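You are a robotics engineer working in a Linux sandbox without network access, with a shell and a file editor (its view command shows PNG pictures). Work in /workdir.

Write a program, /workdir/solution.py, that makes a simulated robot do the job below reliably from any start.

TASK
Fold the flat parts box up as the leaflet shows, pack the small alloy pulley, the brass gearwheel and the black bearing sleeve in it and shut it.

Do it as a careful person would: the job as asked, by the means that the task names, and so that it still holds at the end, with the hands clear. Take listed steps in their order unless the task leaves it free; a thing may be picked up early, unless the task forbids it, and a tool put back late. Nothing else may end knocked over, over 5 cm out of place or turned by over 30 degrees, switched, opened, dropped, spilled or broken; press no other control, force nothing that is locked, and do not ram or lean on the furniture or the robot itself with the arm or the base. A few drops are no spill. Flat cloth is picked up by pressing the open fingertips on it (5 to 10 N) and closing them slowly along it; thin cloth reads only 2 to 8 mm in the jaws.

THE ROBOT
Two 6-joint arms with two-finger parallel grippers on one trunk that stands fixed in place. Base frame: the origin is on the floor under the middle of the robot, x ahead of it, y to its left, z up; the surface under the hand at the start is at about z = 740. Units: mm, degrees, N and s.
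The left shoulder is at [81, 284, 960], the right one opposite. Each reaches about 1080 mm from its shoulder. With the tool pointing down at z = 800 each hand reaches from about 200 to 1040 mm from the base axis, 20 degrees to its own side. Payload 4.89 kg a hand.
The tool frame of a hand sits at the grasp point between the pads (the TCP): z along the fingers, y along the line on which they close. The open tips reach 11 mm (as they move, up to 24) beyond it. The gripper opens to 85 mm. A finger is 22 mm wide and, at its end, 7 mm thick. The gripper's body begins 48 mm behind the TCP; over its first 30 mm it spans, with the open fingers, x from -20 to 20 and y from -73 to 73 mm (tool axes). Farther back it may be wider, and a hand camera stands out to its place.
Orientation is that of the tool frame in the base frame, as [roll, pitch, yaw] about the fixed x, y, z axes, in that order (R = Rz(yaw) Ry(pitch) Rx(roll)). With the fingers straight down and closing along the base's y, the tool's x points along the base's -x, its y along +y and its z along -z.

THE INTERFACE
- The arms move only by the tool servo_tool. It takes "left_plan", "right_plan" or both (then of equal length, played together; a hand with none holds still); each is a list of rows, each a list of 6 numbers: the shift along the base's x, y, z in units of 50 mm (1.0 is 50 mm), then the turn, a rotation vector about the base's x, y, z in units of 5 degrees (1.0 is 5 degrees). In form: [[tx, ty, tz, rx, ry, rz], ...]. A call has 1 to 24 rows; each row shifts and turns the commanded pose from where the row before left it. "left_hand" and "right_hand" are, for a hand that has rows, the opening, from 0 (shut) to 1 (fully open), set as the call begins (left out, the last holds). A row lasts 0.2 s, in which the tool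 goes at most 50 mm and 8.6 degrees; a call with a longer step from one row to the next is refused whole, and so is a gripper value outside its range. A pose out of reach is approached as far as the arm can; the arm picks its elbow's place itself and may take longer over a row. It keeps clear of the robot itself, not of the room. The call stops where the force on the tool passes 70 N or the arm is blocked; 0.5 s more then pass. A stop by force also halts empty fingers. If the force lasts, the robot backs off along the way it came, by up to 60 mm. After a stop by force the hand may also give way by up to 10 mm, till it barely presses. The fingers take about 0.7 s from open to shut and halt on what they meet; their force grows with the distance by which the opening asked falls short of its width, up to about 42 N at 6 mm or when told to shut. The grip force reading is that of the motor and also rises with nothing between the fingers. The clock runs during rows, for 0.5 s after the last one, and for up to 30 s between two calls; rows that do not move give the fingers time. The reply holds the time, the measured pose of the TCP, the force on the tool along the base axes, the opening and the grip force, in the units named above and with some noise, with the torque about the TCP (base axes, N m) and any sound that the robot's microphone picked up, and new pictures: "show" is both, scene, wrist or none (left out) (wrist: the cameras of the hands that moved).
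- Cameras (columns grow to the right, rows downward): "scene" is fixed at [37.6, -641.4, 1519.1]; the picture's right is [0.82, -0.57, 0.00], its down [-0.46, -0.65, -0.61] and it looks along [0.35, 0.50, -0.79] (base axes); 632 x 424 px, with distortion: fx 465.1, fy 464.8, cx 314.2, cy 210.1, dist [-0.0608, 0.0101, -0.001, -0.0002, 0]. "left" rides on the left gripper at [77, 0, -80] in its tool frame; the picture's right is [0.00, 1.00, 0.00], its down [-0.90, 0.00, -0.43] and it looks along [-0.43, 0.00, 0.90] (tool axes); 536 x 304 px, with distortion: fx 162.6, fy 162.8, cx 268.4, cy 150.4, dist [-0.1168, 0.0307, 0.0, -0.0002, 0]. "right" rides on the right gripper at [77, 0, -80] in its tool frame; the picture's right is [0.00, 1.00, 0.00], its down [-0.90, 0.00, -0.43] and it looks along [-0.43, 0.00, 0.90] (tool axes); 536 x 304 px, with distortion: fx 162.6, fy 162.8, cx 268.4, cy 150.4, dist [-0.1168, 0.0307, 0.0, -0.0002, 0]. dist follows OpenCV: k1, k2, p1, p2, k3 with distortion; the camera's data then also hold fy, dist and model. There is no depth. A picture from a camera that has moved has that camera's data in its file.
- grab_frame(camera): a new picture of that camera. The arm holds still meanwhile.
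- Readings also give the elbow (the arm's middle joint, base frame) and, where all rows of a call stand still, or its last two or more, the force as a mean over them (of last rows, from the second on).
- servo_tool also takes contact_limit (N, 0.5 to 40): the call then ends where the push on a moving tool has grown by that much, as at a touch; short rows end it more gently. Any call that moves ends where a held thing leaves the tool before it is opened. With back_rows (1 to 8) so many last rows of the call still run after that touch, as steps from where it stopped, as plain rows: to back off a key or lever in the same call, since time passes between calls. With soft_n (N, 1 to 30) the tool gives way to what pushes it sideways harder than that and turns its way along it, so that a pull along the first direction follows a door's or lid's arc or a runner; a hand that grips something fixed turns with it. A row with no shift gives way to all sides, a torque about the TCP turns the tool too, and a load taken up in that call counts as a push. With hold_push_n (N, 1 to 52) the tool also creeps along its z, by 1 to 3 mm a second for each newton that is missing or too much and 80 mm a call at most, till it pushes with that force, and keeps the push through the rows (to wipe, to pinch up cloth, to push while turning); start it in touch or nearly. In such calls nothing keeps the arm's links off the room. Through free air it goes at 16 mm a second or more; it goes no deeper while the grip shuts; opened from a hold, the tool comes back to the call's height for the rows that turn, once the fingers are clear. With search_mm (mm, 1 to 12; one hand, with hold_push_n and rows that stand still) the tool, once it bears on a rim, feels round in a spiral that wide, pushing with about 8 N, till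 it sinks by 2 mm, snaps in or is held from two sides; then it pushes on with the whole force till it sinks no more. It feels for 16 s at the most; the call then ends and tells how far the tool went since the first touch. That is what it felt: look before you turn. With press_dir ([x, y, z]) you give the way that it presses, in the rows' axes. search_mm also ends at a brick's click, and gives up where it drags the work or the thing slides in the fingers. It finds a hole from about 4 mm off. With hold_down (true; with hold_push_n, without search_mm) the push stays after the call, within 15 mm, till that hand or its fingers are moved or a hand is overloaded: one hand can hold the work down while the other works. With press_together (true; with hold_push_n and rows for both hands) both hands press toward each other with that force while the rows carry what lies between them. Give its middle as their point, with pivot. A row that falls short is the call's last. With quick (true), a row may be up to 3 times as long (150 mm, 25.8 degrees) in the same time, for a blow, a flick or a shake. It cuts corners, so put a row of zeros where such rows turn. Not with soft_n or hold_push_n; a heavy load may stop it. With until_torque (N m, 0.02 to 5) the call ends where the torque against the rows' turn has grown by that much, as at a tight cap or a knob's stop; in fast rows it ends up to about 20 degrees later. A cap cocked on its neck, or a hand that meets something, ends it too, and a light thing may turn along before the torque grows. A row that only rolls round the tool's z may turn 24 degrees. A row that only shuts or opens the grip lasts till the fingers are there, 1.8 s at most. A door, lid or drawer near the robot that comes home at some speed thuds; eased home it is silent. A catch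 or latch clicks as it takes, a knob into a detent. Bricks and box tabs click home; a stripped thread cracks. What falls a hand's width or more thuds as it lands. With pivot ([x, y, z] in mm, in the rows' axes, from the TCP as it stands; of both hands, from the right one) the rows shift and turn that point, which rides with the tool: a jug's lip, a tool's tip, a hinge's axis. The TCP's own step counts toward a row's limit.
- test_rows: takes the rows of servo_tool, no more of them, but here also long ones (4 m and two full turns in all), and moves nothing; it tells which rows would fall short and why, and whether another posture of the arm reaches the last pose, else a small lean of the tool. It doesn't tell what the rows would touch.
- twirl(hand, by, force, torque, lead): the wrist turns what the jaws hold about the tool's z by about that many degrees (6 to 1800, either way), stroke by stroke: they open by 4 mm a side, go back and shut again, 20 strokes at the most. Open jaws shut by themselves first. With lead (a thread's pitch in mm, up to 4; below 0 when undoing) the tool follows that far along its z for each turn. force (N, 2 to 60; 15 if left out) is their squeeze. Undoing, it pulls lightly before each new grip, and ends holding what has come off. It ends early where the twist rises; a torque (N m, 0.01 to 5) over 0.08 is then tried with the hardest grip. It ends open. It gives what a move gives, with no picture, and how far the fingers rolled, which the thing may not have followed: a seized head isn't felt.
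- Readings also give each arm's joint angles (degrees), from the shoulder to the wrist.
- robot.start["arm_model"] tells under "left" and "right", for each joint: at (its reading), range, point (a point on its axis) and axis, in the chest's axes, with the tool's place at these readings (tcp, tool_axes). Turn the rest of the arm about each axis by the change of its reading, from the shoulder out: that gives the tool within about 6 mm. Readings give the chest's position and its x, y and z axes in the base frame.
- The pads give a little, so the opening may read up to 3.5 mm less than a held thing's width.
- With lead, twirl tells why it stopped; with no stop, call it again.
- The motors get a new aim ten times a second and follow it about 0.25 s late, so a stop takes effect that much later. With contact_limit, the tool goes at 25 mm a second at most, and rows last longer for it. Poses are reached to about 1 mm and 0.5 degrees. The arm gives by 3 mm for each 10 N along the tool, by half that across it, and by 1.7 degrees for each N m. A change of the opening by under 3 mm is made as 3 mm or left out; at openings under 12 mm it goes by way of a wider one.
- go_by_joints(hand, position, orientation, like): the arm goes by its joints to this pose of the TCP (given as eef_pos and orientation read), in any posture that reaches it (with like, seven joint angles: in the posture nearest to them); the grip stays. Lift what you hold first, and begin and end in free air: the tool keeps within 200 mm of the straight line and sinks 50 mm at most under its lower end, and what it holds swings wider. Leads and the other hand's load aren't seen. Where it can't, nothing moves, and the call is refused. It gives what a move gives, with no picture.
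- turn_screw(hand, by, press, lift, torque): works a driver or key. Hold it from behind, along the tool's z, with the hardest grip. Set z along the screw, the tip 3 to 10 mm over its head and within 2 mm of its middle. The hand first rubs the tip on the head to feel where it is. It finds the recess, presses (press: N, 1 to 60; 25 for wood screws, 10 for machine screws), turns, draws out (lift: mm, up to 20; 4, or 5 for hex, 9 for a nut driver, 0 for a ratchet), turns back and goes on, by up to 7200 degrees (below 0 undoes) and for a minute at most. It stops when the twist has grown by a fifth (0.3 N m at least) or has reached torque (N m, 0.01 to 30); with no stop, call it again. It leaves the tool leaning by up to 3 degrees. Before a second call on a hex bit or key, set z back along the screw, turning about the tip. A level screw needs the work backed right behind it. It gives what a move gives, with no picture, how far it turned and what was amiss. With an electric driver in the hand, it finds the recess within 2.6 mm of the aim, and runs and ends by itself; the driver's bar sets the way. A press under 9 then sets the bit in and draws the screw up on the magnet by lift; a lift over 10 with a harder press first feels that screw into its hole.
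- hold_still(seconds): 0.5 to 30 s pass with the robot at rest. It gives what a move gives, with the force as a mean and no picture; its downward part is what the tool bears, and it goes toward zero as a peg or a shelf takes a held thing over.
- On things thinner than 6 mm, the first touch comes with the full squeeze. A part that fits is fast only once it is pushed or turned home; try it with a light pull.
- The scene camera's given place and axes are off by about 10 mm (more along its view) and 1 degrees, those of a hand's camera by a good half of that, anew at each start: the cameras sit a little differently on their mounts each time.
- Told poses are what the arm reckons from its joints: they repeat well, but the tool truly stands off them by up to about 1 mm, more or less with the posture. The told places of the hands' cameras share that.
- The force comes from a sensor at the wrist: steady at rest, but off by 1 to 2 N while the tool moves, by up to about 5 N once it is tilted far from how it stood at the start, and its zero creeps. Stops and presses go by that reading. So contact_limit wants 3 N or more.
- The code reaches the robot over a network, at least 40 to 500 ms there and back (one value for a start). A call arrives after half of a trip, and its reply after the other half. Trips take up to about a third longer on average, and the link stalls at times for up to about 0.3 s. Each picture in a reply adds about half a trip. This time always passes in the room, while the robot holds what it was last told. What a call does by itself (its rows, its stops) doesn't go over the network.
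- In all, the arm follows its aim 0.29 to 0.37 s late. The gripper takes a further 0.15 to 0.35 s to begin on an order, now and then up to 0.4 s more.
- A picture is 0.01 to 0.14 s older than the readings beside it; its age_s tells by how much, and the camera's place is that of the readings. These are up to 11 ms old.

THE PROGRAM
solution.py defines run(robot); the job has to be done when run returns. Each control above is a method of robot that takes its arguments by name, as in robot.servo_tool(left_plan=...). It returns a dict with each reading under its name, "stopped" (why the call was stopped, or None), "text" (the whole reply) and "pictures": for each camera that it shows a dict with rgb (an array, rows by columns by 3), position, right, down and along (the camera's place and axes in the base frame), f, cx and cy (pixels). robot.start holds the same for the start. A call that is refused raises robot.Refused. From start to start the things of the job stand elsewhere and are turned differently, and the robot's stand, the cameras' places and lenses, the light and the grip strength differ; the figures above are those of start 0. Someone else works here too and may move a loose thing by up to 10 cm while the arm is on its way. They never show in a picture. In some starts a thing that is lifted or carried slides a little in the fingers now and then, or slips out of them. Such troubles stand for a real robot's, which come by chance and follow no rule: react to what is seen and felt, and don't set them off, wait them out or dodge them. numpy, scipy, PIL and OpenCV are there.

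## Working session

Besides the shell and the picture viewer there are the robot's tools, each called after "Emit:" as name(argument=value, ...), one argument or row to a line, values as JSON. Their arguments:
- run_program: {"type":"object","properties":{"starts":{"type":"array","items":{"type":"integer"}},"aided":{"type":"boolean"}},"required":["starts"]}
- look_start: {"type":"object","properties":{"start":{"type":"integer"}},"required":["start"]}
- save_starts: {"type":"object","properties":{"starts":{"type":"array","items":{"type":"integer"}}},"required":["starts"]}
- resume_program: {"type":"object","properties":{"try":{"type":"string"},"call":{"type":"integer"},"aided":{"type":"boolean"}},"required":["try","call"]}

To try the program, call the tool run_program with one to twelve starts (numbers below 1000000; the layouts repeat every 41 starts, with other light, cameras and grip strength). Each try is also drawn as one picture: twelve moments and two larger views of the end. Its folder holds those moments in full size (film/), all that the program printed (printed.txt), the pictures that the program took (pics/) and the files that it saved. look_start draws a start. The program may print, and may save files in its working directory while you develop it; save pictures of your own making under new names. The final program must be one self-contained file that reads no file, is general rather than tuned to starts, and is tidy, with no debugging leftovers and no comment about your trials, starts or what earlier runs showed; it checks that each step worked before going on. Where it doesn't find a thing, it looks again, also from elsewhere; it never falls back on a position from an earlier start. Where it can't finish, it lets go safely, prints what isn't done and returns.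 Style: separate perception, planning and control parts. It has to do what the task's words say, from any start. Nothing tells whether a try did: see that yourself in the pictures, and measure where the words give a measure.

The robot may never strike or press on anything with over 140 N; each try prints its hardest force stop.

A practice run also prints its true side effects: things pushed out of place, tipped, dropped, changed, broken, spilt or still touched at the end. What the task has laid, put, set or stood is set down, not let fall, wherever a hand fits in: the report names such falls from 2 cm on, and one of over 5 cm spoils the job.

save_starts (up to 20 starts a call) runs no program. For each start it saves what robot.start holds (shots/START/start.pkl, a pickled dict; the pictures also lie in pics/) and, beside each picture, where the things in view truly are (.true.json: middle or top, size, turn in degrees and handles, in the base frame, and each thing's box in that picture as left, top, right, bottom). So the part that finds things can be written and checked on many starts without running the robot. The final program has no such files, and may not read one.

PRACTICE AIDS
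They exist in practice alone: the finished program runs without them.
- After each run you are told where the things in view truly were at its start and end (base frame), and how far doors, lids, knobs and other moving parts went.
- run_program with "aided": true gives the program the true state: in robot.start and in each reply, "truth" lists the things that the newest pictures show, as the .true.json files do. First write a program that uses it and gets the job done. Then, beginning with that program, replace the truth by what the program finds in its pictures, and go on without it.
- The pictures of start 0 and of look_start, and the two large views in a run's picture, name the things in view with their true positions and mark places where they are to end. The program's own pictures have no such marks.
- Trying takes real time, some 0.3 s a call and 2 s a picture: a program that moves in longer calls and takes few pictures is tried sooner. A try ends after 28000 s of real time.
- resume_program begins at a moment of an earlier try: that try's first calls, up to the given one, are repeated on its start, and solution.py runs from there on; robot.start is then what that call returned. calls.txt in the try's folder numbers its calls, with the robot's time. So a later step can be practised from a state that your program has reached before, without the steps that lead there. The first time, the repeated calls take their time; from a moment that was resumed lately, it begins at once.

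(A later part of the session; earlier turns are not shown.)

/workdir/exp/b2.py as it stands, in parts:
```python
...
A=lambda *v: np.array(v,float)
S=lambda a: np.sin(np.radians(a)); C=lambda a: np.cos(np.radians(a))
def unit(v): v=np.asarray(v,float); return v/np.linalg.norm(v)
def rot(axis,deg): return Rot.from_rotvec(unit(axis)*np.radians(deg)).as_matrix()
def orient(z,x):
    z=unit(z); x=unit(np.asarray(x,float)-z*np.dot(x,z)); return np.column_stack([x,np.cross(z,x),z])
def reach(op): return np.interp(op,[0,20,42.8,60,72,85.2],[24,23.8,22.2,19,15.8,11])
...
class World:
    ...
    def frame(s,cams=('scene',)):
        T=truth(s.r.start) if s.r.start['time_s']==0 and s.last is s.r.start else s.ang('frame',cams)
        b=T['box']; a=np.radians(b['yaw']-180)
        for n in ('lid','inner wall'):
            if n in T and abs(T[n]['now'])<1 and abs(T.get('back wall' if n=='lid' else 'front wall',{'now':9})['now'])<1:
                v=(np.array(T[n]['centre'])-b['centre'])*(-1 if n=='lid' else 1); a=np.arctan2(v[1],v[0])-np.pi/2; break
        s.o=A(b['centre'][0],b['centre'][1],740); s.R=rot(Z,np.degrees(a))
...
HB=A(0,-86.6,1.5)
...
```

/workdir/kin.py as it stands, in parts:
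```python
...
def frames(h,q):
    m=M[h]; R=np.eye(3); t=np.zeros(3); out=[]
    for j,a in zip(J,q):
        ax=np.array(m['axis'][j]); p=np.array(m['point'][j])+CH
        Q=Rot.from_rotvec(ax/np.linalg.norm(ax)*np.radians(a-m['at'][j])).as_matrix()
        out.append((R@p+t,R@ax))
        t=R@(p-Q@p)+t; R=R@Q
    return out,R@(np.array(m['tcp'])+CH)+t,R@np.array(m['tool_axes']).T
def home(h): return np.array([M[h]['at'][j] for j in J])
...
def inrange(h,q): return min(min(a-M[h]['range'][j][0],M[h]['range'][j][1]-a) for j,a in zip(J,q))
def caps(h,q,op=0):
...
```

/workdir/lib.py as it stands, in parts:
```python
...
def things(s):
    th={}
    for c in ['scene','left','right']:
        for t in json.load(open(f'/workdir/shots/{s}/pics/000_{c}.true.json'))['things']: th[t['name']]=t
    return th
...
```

View /workdir/v/m.png

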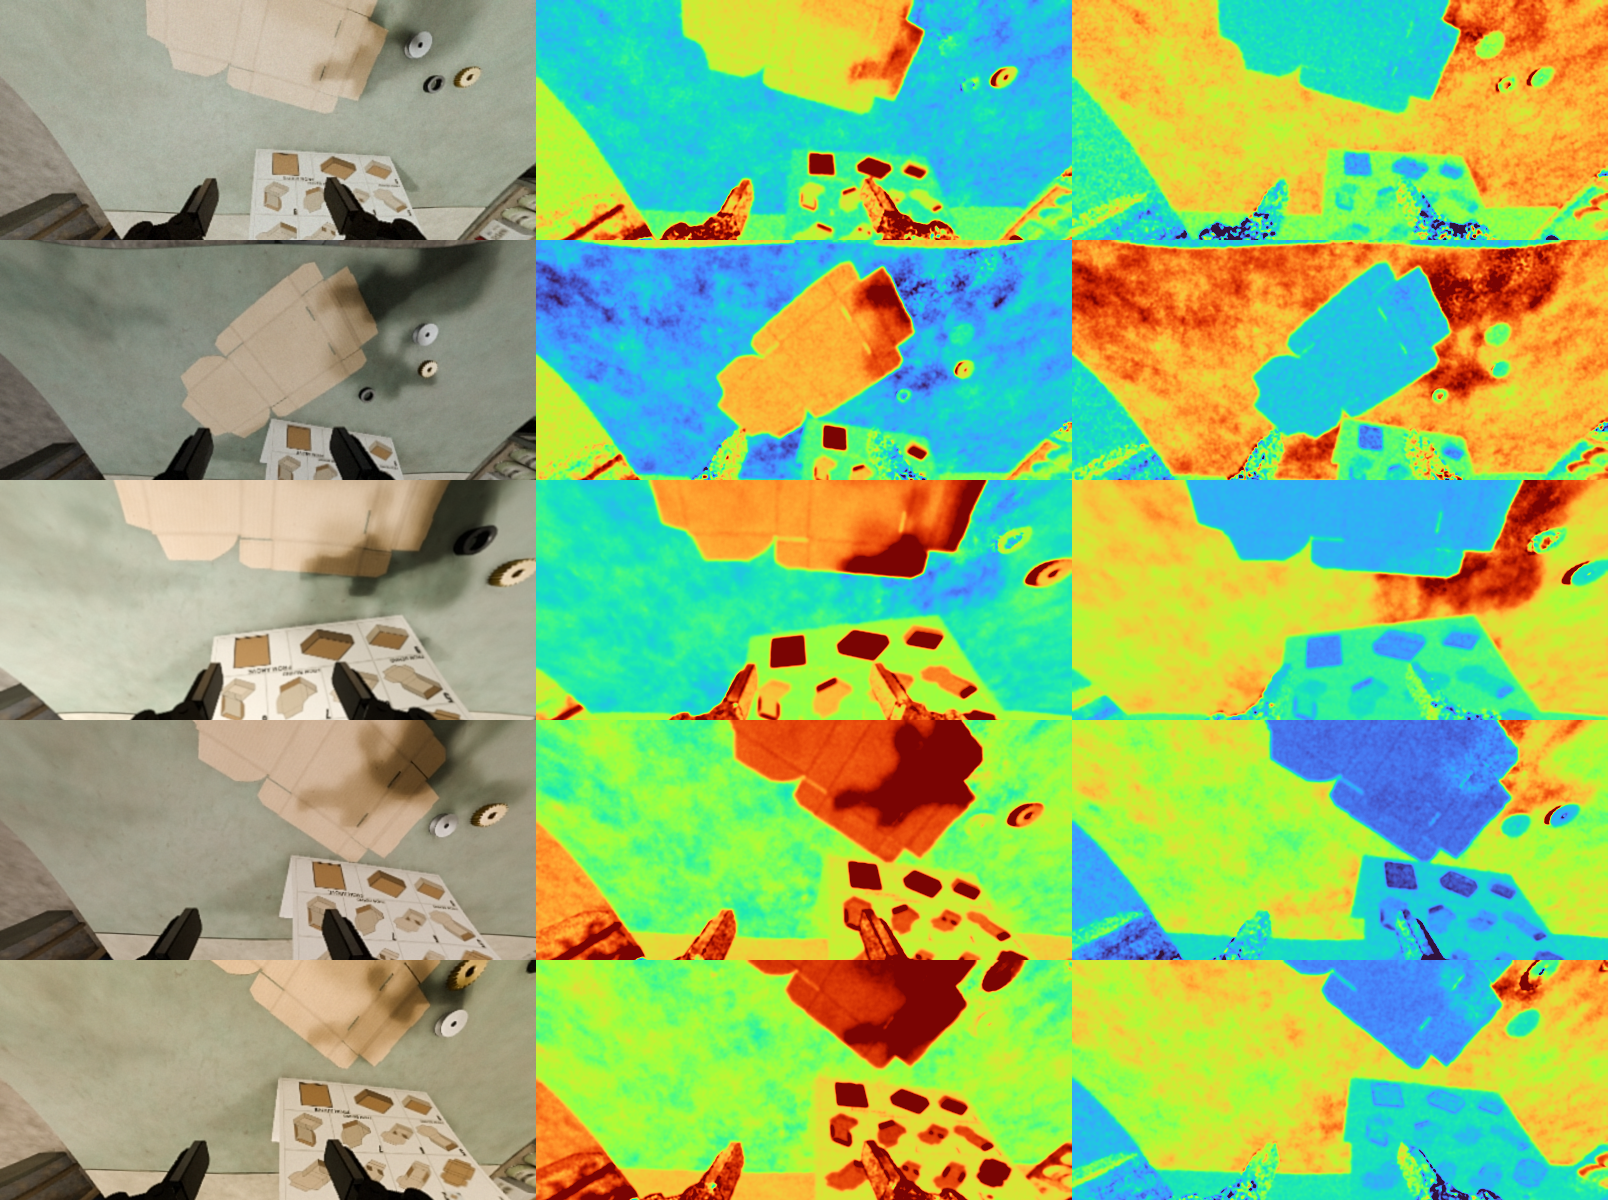

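```bash
cd /workdir && cat > t4.py <<'EOF'
import numpy as np, kin
exec(open('exp/b2.py').read().split('class Quit')[0])
LX=lambda g: orient((-S(g),0,-C(g)),-X)
def lean(g,cam=-X): return orient(-Z*C(g)-Y*S(g),cam)
def cap(h,o,R,tip,O,op=0,f=0):
    Q=R@O; p=o+R@np.array(tip,float)-Q[:,2]*reach(op)-(R@np.array(f,float))*op/2 if np.ndim(f) else o+R@np.array(tip,float)-Q[:,2]*reach(op)
    q=None
    for t in (0.33,0.66,1):
        f0,p0,R0=kin.frames(h,kin.home(h)); v=Rot.from_matrix(Q@R0.T).as_rotvec()
        q,ok=kin.ik(h,p0+(p-p0)*t,Rot.from_rotvec(v*t).as_matrix()@R0,q)
    return kin.caps(h,q,op),ok,kin.inrange(h,q)
def tray(o,R,th):
    T=rot(X,th); HB=A(0,-86.6,1.5); W=lambda *p:o+R@(HB+T@(A(*p)-HB))
    d={'ft':(W(-91,83,55),W(91,83,55),4),'fb':(W(-91,86,0),W(91,86,0),2),'s1':(W(-91,-83,55),W(-91,83,55),2),'s2':(W(91,-83,55),W(91,83,55),2)}
    for y in (-60,-30,0,30,60): d['fl%d'%y]=(W(-91,y,0),W(91,y,0),3)
    return d
for bx,by,yaw in ((440,-260,5),(410,-260,0),(500,-260,5)):
  o=A(bx,by,740); R=rot(Z,yaw)
  for g,y in ((28,-225),(22,-230),(15,-225),(20,-215)):
    L,ok,r=cap('left',o,R,(0,y,5),orient((0,-S(g),-C(g)),Y))
    out=[ok,round(r)]+[(round(v[0]),v[1],v[2]) for v in (kin.gap(L,tray(o,R,t)) for t in (35,45))]
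    for sx in (-1,1):
      gs=[]
      for tip,O,op,f in (((sx*139,-262,0),orient(-Z*C(3)-X*sx*S(3),-Y),85,X*sx),((sx*113,-262,33),orient(-Z*C(3)-X*sx*S(3),-Y),85,X*sx),((sx*145,-270,5),orient(-Z*C(10)+Y*S(10),-Y),0,0),((sx*58,-270,12),orient(-Z*C(10)+Y*S(10),-Y),0,0)):
        Rr,ok,r=cap('right',o,R,tip,O,op,f); gs.append((round(kin.gap(L,Rr)[0]),)+kin.gap(L,Rr)[1:]); 
      out.append(min(gs))
    print(bx,g,y,out)
EOF
python3 t4.py
```

```text
440 28 -225 [True, 37, (9, 'w1', 'ft'), (-8, 'w1', 'ft'), (28, 'palm', 'link'), (10, 'w2', 'w1')]
440 22 -230 [True, 25, (29, 'fore', 'ft'), (12, 'w1', 'ft'), (14, 'palm', 'link'), (-20, 'w2', 'w1')]
440 15 -225 [True, 1, (50, 'fore', 'ft'), (33, 'fore', 'ft'), (7, 'palm', 'link'), (-44, 'w2', 'w1')]
440 20 -215 [True, 29, (35, 'fore', 'ft'), (19, 'w1', 'ft'), (25, 'palm', 'link'), (-14, 'w2', 'w1')]
410 28 -225 [True, 42, (10, 'w1', 'ft'), (-7, 'w1', 'ft'), (28, 'palm', 'link'), (11, 'w2', 'w1')]
410 22 -230 [True, 34, (30, 'fore', 'ft'), (13, 'w1', 'ft'), (14, 'palm', 'link'), (-19, 'w2', 'w1')]
410 15 -225 [True, 22, (54, 'fore', 'ft'), (33, 'fore', 'ft'), (7, 'palm', 'link'), (-43, 'w2', 'w1')]
410 20 -215 [True, 37, (36, 'w1', 'ft'), (19, 'w1', 'ft'), (25, 'palm', 'link'), (-13, 'w2', 'w1')]
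500 28 -225 [True, 23, (10, 'w1', 'ft'), (-7, 'w1', 'ft'), (28, 'palm', 'link'), (13, 'w2', 'w1')]
500 22 -230 [False, 1, (30, 'fore', 'ft'), (13, 'w1', 'ft'), (18, 'palm', 'link'), (-12, 'w2', 'w1')]
500 15 -225 [False, -3, (47, 'cam', 's1'), (32, 'w1', 'ft'), (25, 'palm', 'link'), (-19, 'w2', 'w1')]
500 20 -215 [True, 4, (36, 'w1', 'ft'), (19, 'w1', 'ft'), (25, 'palm', 'link'), (-12, 'w2', 'w1')]
```

```bash
cd /workdir && cat > t5.py <<'EOF'
exec(open('t4.py').read().split('for bx,by')[0])
o=A(440,-260,740); R=rot(Z,5)
def rposes(job,gl):
    if job=='tuck': P=(((0,-355,0),orient(-Z*C(3)+Y*S(3),-X),85,-Y),((0,-331,33),orient(-Z*C(3)+Y*S(3),-X),85,-Y),((0,-360,5),orient(-Z*C(gl)+Y*S(gl),-X),0,0),((0,-290,30),orient(-Z*C(gl)+Y*S(gl),-X),0,0))
    else:
        sx=job; P=(((sx*139,-262,0),orient(-Z*C(3)-X*sx*S(3),-Y),85,X*sx),((sx*113,-262,33),orient(-Z*C(3)-X*sx*S(3),-Y),85,X*sx),((sx*145,-270,5),orient(-Z*C(gl)+Y*S(gl),-Y),0,0),((sx*58,-270,12),orient(-Z*C(gl)+Y*S(gl),-Y),0,0))
    return [cap('right',o,R,*p)[0] for p in P]
RP={j:rposes(j,15) for j in (-1,1,'tuck')}
T=tray(o,R,42)
for y in (-228,-215):
 for gy in (14,20,26):
  for gx in (-20,-10,0,10):
    z=-unit((np.tan(np.radians(gx)),np.tan(np.radians(gy)),1))
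    L,ok,r=cap('left',o,R,(0,y,5),orient(z,Y)); t=kin.gap(L,T)
    print(y,gy,gx,ok,round(r),round(t[0]),t[1],'|',*[[round(kin.gap(L,c)[0]) for c in RP[j]] for j in RP])
EOF
python3 t5.py
```

```text
-228 14 -20 True 18 18 fore | [-13, -27, 19, 2] [24, 9, 73, 34] [-13, -23, 41, 25]
-228 14 -10 True 11 31 fore | [11, -3, 58, 20] [-13, -28, 62, 12] [-10, -23, 77, 19]
-228 14 0 False 1 40 fore | [21, 7, 78, 33] [-42, -46, 39, 14] [17, -14, 94, 24]
-228 14 10 False -1 44 w1 | [35, 22, 92, 49] [-38, -22, 36, 37] [29, -1, 106, 36]
-228 20 -20 True 31 -2 fore | [-2, -11, 22, 25] [35, 22, 79, 51] [12, -1, 39, 34]
-228 20 -10 True 28 12 fore | [19, 7, 58, 31] [0, -11, 81, 39] [16, -7, 75, 30]
-228 20 0 True 21 23 w1 | [24, 12, 82, 39] [-26, -25, 57, 36] [21, -9, 99, 29]
-228 20 10 True 5 29 w1 | [30, 20, 91, 47] [-29, -9, 42, 31] [21, -7, 99, 30]
-228 26 -20 True 39 -21 w1 | [13, 9, 31, 36] [43, 29, 81, 55] [22, 5, 44, 44]
-228 26 -10 True 37 -6 w1 | [27, 18, 64, 41] [18, 12, 97, 53] [23, 3, 77, 41]
-228 26 0 True 33 3 w1 | [31, 22, 88, 48] [-2, 3, 81, 48] [23, 1, 109, 40]
-228 26 10 True 25 9 w1 | [36, 28, 97, 53] [-4, 13, 69, 41] [23, 3, 109, 41]
-215 14 -20 True 27 15 fore | [-9, -23, 17, 14] [31, 15, 70, 44] [-1, -13, 36, 36]
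-215 14 -10 True 22 30 fore | [24, 10, 56, 32] [-6, -22, 71, 24] [2, -12, 74, 32]
-215 14 0 True 12 40 fore | [28, 14, 85, 40] [-38, -40, 44, 21] [24, -7, 101, 30]
-215 14 10 False 1 45 w1 | [40, 27, 98, 54] [-34, -17, 37, 42] [33, 3, 110, 40]
-215 20 -20 True 37 -4 w1 | [4, -4, 22, 38] [42, 28, 76, 62] [24, 11, 37, 46]
-215 20 -10 True 34 12 w1 | [32, 20, 58, 43] [9, -1, 91, 51] [28, 5, 73, 43]
-215 20 0 True 29 23 w1 | [36, 25, 91, 50] [-14, -13, 68, 49] [34, 4, 111, 42]
-215 20 10 True 19 29 w1 | [41, 31, 101, 58] [-17, 0, 55, 43] [34, 5, 112, 43]
-215 26 -20 True 41 -21 w1 | [21, 17, 33, 45] [52, 40, 79, 64] [35, 17, 44, 53]
-215 26 -10 True 41 -6 w1 | [40, 30, 65, 54] [28, 22, 106, 63] [36, 15, 77, 53]
-215 26 0 True 38 4 w1 | [43, 35, 98, 60] [11, 14, 93, 60] [36, 14, 113, 53]
-215 26 10 True 32 9 w1 | [48, 39, 106, 63] [9, 23, 82, 54] [36, 15, 122, 53]
```

```bash
mkdir -p /workdir/src && cd /workdir
cat > src/a_model.py <<'EOF'
"""Fold a flat parts box as its leaflet shows, pack three machined parts in it and shut it.

Units are mm, degrees and N. The box frame has its origin on the table under the middle of the
box's floor, Y toward the front wall, X toward the side farther from the robot and Z up.
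"""
import re
from collections import namedtuple

import cv2
import numpy as np
from scipy import ndimage
from scipy.optimize import least_squares
from scipy.spatial.transform import Rotation

# ======================================================================================
# Geometry and the model of the box
# ======================================================================================

X, Y, Z = np.eye(3)
TABLE_Z = 740.0
CARD = 2.9
HALF_X, HALF_Y = 91.5, 86.6     # hinges of the floor
WALL = 53.0                     # height of the walls
EAR_Y = 83.0                    # hinges of the ears, and middle of the doubled front wall
INNER_Y, INNER_END = 146.2, 197.0
LID_Y, LID_LENGTH, LID_X = -HALF_Y - WALL, 163.1, 87.0
TUCK_Y = LID_Y - LID_LENGTH
FLAP = 44.0                     # width of the lid's wings and of its tuck
SIDES = {-1: 'near', 1: 'far'}


def vec(*values):
    return np.array(values, float)


def sin(degrees):
    return np.sin(np.radians(degrees))


def cos(degrees):
    return np.cos(np.radians(degrees))


def unit(v):
    return np.asarray(v, float) / np.linalg.norm(v)


def turn(axis, degrees):
    return Rotation.from_rotvec(unit(axis) * np.radians(degrees)).as_matrix()


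def wrap(degrees):
    return (degrees + 180) % 360 - 180


Panel = namedtuple('Panel', 'parent hinge outward outline')


def make_panels():
    """The die-cut blank: each panel with its parent, a point of its hinge and its outline."""
    def both(half):
        return half + [(-x, y) for x, y in reversed(half)]

    panels = {
        'floor': Panel(None, None, None, both([(HALF_X, -HALF_Y), (HALF_X, HALF_Y)])),
        'front wall': Panel('floor', (0, HALF_Y), Y, both([(90, HALF_Y), (90, HALF_Y + WALL)])),
        'wall top': Panel('front wall', (0, HALF_Y + WALL), Y, both([(87, HALF_Y + WALL), (87, INNER_Y)])),
        'inner wall': Panel('wall top', (0, INNER_Y), Y,
                            both([(86, INNER_Y), (83, INNER_END), (64, INNER_END), (62, 198.8),
                                  (33, 198.8), (31, INNER_END)])),
        'back wall': Panel('floor', (0, -HALF_Y), -Y, both([(90, -HALF_Y), (90, LID_Y)])),
        'lid': Panel('back wall', (0, LID_Y), -Y, both([(LID_X, LID_Y), (LID_X, TUCK_Y)])),
        'tuck': Panel('lid', (0, TUCK_Y), -Y, both([(80, TUCK_Y), (71, TUCK_Y - FLAP)])),
    }
    edge = HALF_X + WALL + 0.5
    ear = [(93, EAR_Y), (edge, EAR_Y), (edge - 1.5, 128), (133, 142), (93, 142)]
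    wing = [(0, 5), (8, 6), (17, 12), (28, 25), (38, 43), (FLAP, 60), (FLAP, 143), (0, 157)]
    for sx, side in SIDES.items():
        panels[side + ' side'] = Panel('floor', (sx * HALF_X, 0), sx * X, [
            (sx * x, y) for x, y in ((HALF_X, -EAR_Y), (edge, -EAR_Y), (edge, EAR_Y), (HALF_X, EAR_Y))])
        for sy, end in ((1, 'front'), (-1, 'back')):
            panels[f'{side} {end} ear'] = Panel(side + ' side', (0, sy * EAR_Y), sy * Y,
                                                [(sx * x, sy * y) for x, y in ear])
        panels[side + ' wing'] = Panel('lid', (sx * LID_X, 0), sx * X,
                                       [(sx * (LID_X + x), LID_Y - s) for x, s in wing])
    return panels


PANELS = make_panels()
BACK_HINGE = vec(0, -HALF_Y, CARD / 2)


class Box(dict):
    """Where the box stands (x, y, yaw), how far it is rocked back, and the angle of each fold."""

    def __missing__(self, name):
        return 0.0

    def but(self, changes):
        return Box({**self, **changes})

    @property
    def origin(self):
        return vec(self['x'], self['y'], TABLE_Z)

    @property
    def axes(self):
        return turn(Z, self['yaw'])

    def to_base(self, points):
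        return np.asarray(points, float) @ self.axes.T + self.origin

    def from_base(self, points):
        return (np.asarray(points, float) - self.origin) @ self.axes

    def placements(self):
        """For each panel the rotation and shift that take it from the flat blank to the base frame."""
        rock = turn(X, self['rock'])
        placed = {'floor': (self.axes @ rock, self.to_base(BACK_HINGE - rock @ BACK_HINGE))}
        for name, panel in PANELS.items():
            if panel.parent:
                rotation, shift = placed[panel.parent]
                fold = turn(np.cross(panel.outward, Z), self[name])
                hinge = vec(*panel.hinge, CARD / 2)
                placed[name] = (rotation @ fold, shift + rotation @ (hinge - fold @ hinge))
        return placed


def sample_outlines(spacing=5.0):
    """Points along the panels' outlines: panel names, points, and the outline's direction there."""
    names, points, tangents = [], [], []
    for name, panel in PANELS.items():
        corners = np.array(panel.outline, float)
        for a, b in zip(corners, np.roll(corners, -1, axis=0)):
            count = max(1, round(np.linalg.norm(b - a) / spacing))
            for share in (np.arange(count) + 0.5) / count:
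                names.append(name)
                points.append(vec(*(a + (b - a) * share), 0))
                tangents.append(vec(*unit(b - a), 0))
    return np.array(names), np.array(points), np.array(tangents)


def dense_outline(panel, spacing=12.0):
    corners = np.array(panel.outline, float)
    ring = np.concatenate([np.linspace(a, b, int(np.linalg.norm(b - a) / spacing) + 1, endpoint=False)
                           for a, b in zip(corners, np.roll(corners, -1, axis=0))])
    return np.column_stack([ring, np.zeros(len(ring))])


EDGE_PANEL, EDGE_POINT, EDGE_TANGENT = sample_outlines()
OUTLINES = {name: dense_outline(panel) for name, panel in PANELS.items()}


def place_points(box, panel_names, flat_points):
    """Base-frame places of points given on the flat blank."""
    result = np.empty_like(flat_points)
    for name, (rotation, shift) in box.placements().items():
        chosen = panel_names == name
        result[chosen] = flat_points[chosen] @ rotation.T + shift
    return result


EOF
cat > src/b_perception.py <<'EOF'
# ======================================================================================
# Perception
# ======================================================================================

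CARD_STEP = 0.035       # least fall in greenness from the table to the card


class Picture:
    """One camera picture. `mount` corrects the camera's told place (mm) and axes (degrees)."""

    def __init__(self, camera, data, mount=None):
        self.camera = camera
        self.mount = np.zeros(6) if mount is None else mount
        self.position = np.array(data['position'], float)
        self.axes = np.array([data['right'], data['down'], data['along']], float)
        self.focal = vec(data['f'], data.get('fy', data['f']))
        self.centre = vec(data['cx'], data['cy'])
        self.distortion = np.array(data.get('dist', np.zeros(5)), float)
        self.logs = np.log(cv2.GaussianBlur(np.asarray(data['rgb'], np.float32), (0, 0), 0.8) + 6)
        self.green = self.logs @ np.float32([-0.7, 1, -0.3])
        self.light = self.logs.mean(axis=2)
        self.lit = ndimage.minimum_filter(self.light, 3) > np.percentile(self.light, 75) - 1.45
        self.table_green = self.typical_table_green()

    def project(self, points, mount=None):
        mount = self.mount if mount is None else mount
        local = (np.asarray(points, float) - self.position) @ self.axes.T - mount[:3]
        local = local @ Rotation.from_rotvec(np.radians(mount[3:])).as_matrix()
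        depth = np.maximum(local[..., 2], 1.0)
        x, y = np.clip(local[..., 0] / depth, -3, 3), np.clip(local[..., 1] / depth, -3, 3)
        k1, k2, p1, p2, k3 = self.distortion
        r2 = x * x + y * y
        gain = 1 + r2 * (k1 + r2 * (k2 + r2 * k3))
        bent = np.stack([x * gain + 2 * p1 * x * y + p2 * (r2 + 2 * x * x),
                         y * gain + 2 * p2 * x * y + p1 * (r2 + 2 * y * y)], axis=-1)
        return bent * self.focal + self.centre

    @staticmethod
    def sample(image, pixels):
        """Values of an image at pixel positions (a grid of them); NaN outside the picture."""
        pixels = np.float32(pixels)
        return cv2.remap(np.float32(image), pixels[..., 0], pixels[..., 1], cv2.INTER_LINEAR,
                         borderMode=cv2.BORDER_CONSTANT, borderValue=(np.nan,) * 4)

    def typical_table_green(self):
        """Greenness of the lit table: the greener of the two big classes in front of the robot."""
        pixels = self.project(table_grid((250, 800), (-750, 550), 8))
        values = self.sample(np.where(self.lit, self.green, np.nan), pixels)
        values = values[np.isfinite(values)]
        if len(values) < 50:
            values = self.green[self.lit]
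        level = np.percentile(values, 80)
        for _ in range(4):
            level = np.median(values[values > level - CARD_STEP])
        return float(level)

    def card_votes(self):
        """+1 where the picture shows card, -1 where it shows the table, 0 where it is too dark."""
        return np.clip((self.table_green - 0.045 - self.green) / 0.03, -1, 1) * self.lit

    def silhouette(self, box, panels=PANELS, scale=2):
        mask = np.zeros((self.green.shape[0] * scale, self.green.shape[1] * scale), np.uint8)
        placed = box.placements()
        for name in panels:
            rotation, shift = placed[name]
            for height in (0, CARD / 2, CARD):
                pixels = self.project((OUTLINES[name] + height * Z) @ rotation.T + shift)
                cv2.fillPoly(mask, [np.int32(((pixels + 0.5) * scale - 0.5) * 8)], 1, shift=3)
        return cv2.resize(np.float32(mask), self.green.shape[::-1], interpolation=cv2.INTER_AREA)


def table_grid(x_range, y_range, cell, height=0.0):
    """Base-frame points of a level grid, indexed [x, y]."""
    xs, ys = np.meshgrid(np.arange(*x_range, cell), np.arange(*y_range, cell), indexing='ij')
    return np.stack([xs, ys, np.full(xs.shape, TABLE_Z + height)], axis=-1)


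MAP_X, MAP_Y, MAP_CELL = (60, 1000), (-900, 760), 4


def find_blank(pictures):
    """Rough pose of the flat blank anywhere on the table, or None."""
    grid = table_grid(MAP_X, MAP_Y, MAP_CELL)
    views = np.array([p.sample(p.card_votes(), p.project(grid)) for p in pictures])
    votes = np.float32(np.nansum(views, axis=0) / np.maximum(1, np.nansum(np.abs(views), axis=0)))
    half, middle = 82, vec(0, -74, 0)
    best_score, best = 0.4, None
    for yaw in range(-180, 180, 4):
        shape = np.zeros((2 * half + 1,) * 2, np.uint8)
        for outline in OUTLINES.values():
            cells = (outline - middle) @ turn(Z, yaw).T / MAP_CELL + half
            cv2.fillPoly(shape, [np.int32(np.round(cells[:, [1, 0]]))], 1)
        inside = np.float32(shape - cv2.erode(shape, np.ones((13, 13), np.uint8)))
        outside = np.float32(cv2.dilate(shape, np.ones((13, 13), np.uint8)) - shape)
        kernel = (inside / inside.sum() + shape / shape.sum() - 2 * outside / outside.sum()) / 4
        scores = cv2.filter2D(votes, -1, np.float32(kernel), borderType=cv2.BORDER_CONSTANT)
        cell = np.unravel_index(np.argmax(scores), scores.shape)
        if scores[cell] > best_score:
            x, y, _ = grid[cell] - turn(Z, yaw) @ middle
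            best_score, best = scores[cell], Box(x=x, y=y, yaw=yaw)
    return best


Edges = namedtuple('Edges', 'panels points normals pixels expected')


def match_edges(picture, box, reach):
    """Look within `reach` pixels of the model's silhouette for steps from card to table."""
    mask = picture.silhouette(box)
    under, over, ahead = (picture.project(place_points(box, EDGE_PANEL, EDGE_POINT + offset))
                          for offset in (0, CARD * Z, EDGE_TANGENT))
    normals = (ahead - under)[:, ::-1] * vec(1, -1)
    normals /= np.linalg.norm(normals, axis=1, keepdims=True) + 1e-9

    def profile(image, start, offsets):
        return picture.sample(image, start[:, None] + normals[:, None] * np.asarray(offsets)[:, None])

    either = profile(mask, (under + over) / 2, (-4, 4))
    normals[either[:, 1] > either[:, 0]] *= -1
    top_outermost = np.sum((over - under) * normals, axis=1) > 0
    start = np.where(top_outermost[:, None], over, under)
    cover = profile(mask, start, (-4, -2, 1.3, 2.5, 4))
    expected = (cover[:, :2] > 0.9).all(axis=1) & (cover[:, 2:] < 0.3).all(axis=1)
    expected &= (profile(picture.lit, start, (-4, -2, 0, 2, 4)) > 0.5).all(axis=1)

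    offsets = np.arange(-reach - 3, reach + 3.1, 0.5)
    green = profile(np.where(picture.lit, picture.green, np.nan), start, offsets)
    means = np.lib.stride_tricks.sliding_window_view(green, 5, axis=1).mean(axis=2)
    inner, outer = means[:, :-6], means[:, 6:]
    step = np.where((inner < picture.table_green - 0.035) & (outer > picture.table_green - 0.045),
                    np.minimum(outer - inner, 1), 0)
    step = np.nan_to_num(step)
    peak = np.clip(np.argmax(step, axis=1), 1, step.shape[1] - 2)
    rows = np.arange(len(peak))
    before, at, after = (step[rows, peak + k] for k in (-1, 0, 1))
    fine = np.clip((before - after) / np.minimum(before - 2 * at + after, -1e-9) / 2, -0.5, 0.5)
    found = expected & (at > CARD_STEP)
    pixels = start + normals * (offsets[peak + 5] + fine * 0.5)[:, None]
    points = EDGE_POINT + np.outer(top_outermost, CARD * Z)
    return Edges(EDGE_PANEL[found], points[found], normals[found], pixels[found], int(expected.sum()))


Fit = namedtuple('Fit', 'box mounts agreement count')
POSE = ('x', 'y', 'yaw')


def fit_box(pictures, guess, free=POSE, calibrate=False, reaches=(10, 6, 3, 2)):
    """Fit the named values of the box, and if asked the cameras' mounts, to the card's silhouette.

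    The agreement is the lowest share, over the pictures, of expected edge points that were found.
    """
    cameras = sorted({p.camera for p in pictures}) if calibrate else []
    start = np.concatenate([[guess[name] for name in free], np.zeros(6 * len(cameras))])
    spread = np.concatenate([np.full(len(free), 15.0), np.tile([4, 4, 6, 0.5, 0.5, 0.5], len(cameras))])

    def unpack(values):
        mounts = {c: values[len(free) + 6 * i:][:6] for i, c in enumerate(cameras)}
        return guess.but(dict(zip(free, values))), mounts

    def misses(values, matches):
        box, mounts = unpack(values)
        return [np.sum((p.project(place_points(box, e.panels, e.points), mounts.get(p.camera)) - e.pixels)
                       * e.normals, axis=1) for p, e in zip(pictures, matches)]

    values = start
    for reach in reaches:
        box, mounts = unpack(values)
        for picture in pictures:
            picture.mount = mounts.get(picture.camera, picture.mount)
        matches = [match_edges(p, box, reach) for p in pictures]
        values = least_squares(lambda v: np.concatenate(misses(v, matches) + [(v - start) / spread]),
                               values, loss='cauchy', f_scale=reach / 4, max_nfev=12).x
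    box, mounts = unpack(values)
    for picture in pictures:
        picture.mount = mounts.get(picture.camera, picture.mount)
    hits = [int(np.sum(np.abs(m) < 1.2)) for m in misses(values, matches)]
    shares = [h / e.expected for h, e in zip(hits, matches) if e.expected >= 25]
    return Fit(box, mounts, min(shares, default=0.0), sum(hits))


def scan_fold(pictures, box, names, angles):
    """The angle of a fold (`names` share it) whose silhouette covers the most card and least table."""
    scores = [sum(float(np.sum(p.silhouette(box.but(dict.fromkeys(names, a))) * p.card_votes()))
                  for p in pictures) for a in angles]
    good = np.asarray(angles)[np.array(scores) > max(scores) - 4]
    return float(good[np.argmin(np.abs(good - box[names[0]]))])


EOF
cat > tp1.py <<'EOF'
import lib, time, sys
exec(open('src/a_model.py').read()+open('src/b_perception.py').read())
for s in range(44):
    d=lib.start(s); b=lib.things(s)['flat parts box']; t=time.time()
    P=[Picture(c,d['pictures'][c]) for c in ('scene','left','right')]
    g=find_blank(P)
    if g is None: print(s,'none'); continue
    e=lambda g:np.round([g['x']-b['centre'][0],g['y']-b['centre'][1],wrap(g['yaw']-b['yaw']+180)],1)
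    t1=time.time(); f=fit_box(P,g,calibrate=True)
    print(s,e(g),e(f.box),round(f.agreement,2),f.count,round(t1-t,1),round(time.time()-t1,1))
EOF
python3 tp1.py
```

```text
0 [-2.5 16.9  0. ] [ 1.7 -3.4 -0.1] 0.85 520 0.6 1.7
1 [-2. -3.  1.] [-3.  -3.6 -0.2] 0.87 524 0.5 1.4
2 [16.6  8.4 -2. ] [9.9 6.8 0. ] 0.9 561 0.5 1.9
3 [-0.8 -3.2 -1. ] [ 2.3 -4.  -0. ] 0.85 511 0.5 1.5
4 [-2.8 -4.2  1. ] [ 0.3 -2.6 -0.7] 0.68 488 0.6 2.0
5 [ 6.3 -3.5  3. ] [ 1.1  0.5 -0.6] 0.89 541 0.5 1.6
6 [-9.8 19.8 -1. ] [-5.  -0.8 -0.6] 0.81 556 0.5 1.7
7 [-2.8  6.8  0. ] [ 4.4  4.5 -0.5] 0.85 548 0.5 2.1
8 [ 2.6 -4.6  0. ] [ 3.5 -3.7  0.7] 0.87 680 0.5 1.4
9 [-24.3   8.5  -2. ] [-25.2   0.5  -0.5] 0.88 617 0.5 1.9
10 [-12.6 -24.6  -1. ] [-8.8 -0.7  1. ] 0.88 620 0.4 1.6
11 [-10.3   2.3  -1. ] [-7.7 -2.7  0.5] 0.88 567 0.4 1.2
12 [11.3 10.3 -2. ] [-4.  -4.1 -0.2] 0.66 473 0.5 1.9
13 [-0.8 -9.2  0. ] [-1.9  2.9 -0.5] 0.88 605 0.4 1.3
14 [3.2 7.8 2. ] [1.8 4.7 0.4] 0.83 518 0.5 2.1
15 [-46.9  24.6   0. ] [-43.2  12.8   1.2] 0.16 244 0.4 1.4
16 [ 5.3 15.5  0. ] [-4.7 -2.1  0.3] 0.87 608 0.4 1.6
17 [-9. -9.  1.] [-2.2 -0.4  0.2] 0.92 587 0.5 1.7
18 [3.3 1.3 2. ] [-1.  -6.4  1.1] 0.88 474 0.5 3.1
19 [ 0.  6. -1.] [-3.6 -1.2  0.1] 0.41 354 0.6 1.5
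20 [10.7 -0.7 -2. ] [ 4.5  4.7 -0.2] 0.9 496 0.5 3.7
21 [ 7.2 10.8 -1. ] [3.7 6.6 0.2] 0.91 560 0.5 1.8
22 [ 4.4 13.1 -1. ] [ 2.7  0.  -0.5] 0.57 418 0.6 1.5
23 [14. -8.  1.] [-3.3 -2.6  1. ] 0.89 524 0.5 2.3
24 [ 9.5 14.9 -1. ] [ 6.  -1.1  0. ] 0.77 502 0.4 1.5
25 [ 8.1 -3.4 -2. ] [ 4.1 -0.8  0.4] 0.91 556 0.4 2.0
26 [ 0.5  1.9 -1. ] [-4.1  5.   0.5] 0.76 639 0.4 1.6
27 [-0.8  3.8 -1. ] [-4.7 -3.8  0.3] 0.87 468 0.5 3.1
28 [  1.3 -16.7   1. ] [ 1.8 -1.1  0.1] 0.5 490 0.5 1.4
29 [ 3.7 -2.5  2. ] [-5.9 -0.1  0.4] 0.9 604 0.5 1.8
30 [12.7 -1.7  2. ] [ 8.  -3.5  0.4] 0.77 425 0.4 3.1
31 [-1.6 -1.6 -1. ] [-2.2 -1.3  0.2] 0.88 508 0.7 3.7
32 [15.2  1.8 -1. ] [2.9 5.1 0.2] 0.88 392 0.6 2.2
33 [-6.2 11.8 -1. ] [ 1.1 -0.3  0.3] 0.84 550 0.4 1.7
34 [-18.3  -8.7  -1. ] [ 0.2 -4.5  0.8] 0.81 607 0.5 2.2
35 [  1.8 -32.2   1. ] [  1.6 -11.9  -0. ] 0.95 415 0.7 2.0
36 [ 4.7 -3.7 -1. ] [ 0.  -5.9  0.1] 0.92 611 0.8 3.6
37 [ 3.6 -3.6 -1. ] [-5.3  1.3  1. ] 0.66 619 0.4 3.5
38 [11.3  5.3  2. ] [8.5 5.9 0.7] 0.85 462 0.5 1.7
39 [-1.3  1.3  1. ] [ 0.1  0.9 -0.1] 0.84 519 0.7 1.9
40 [ 1.2 -9.2  0. ] [0.4 1.5 0.6] 0.87 526 0.5 2.2
41 [ 9.5 16.9  0. ] [ 3.4 -1.3  0.5] 0.84 512 0.6 1.6
42 [-22.  13.   1.] [0.4 0.4 0.3] 0.87 540 0.5 2.1
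43 [ 3.6 -0.9  2. ] [ 0.9 -1.1 -0. ] 0.5 513 0.6 2.2
```

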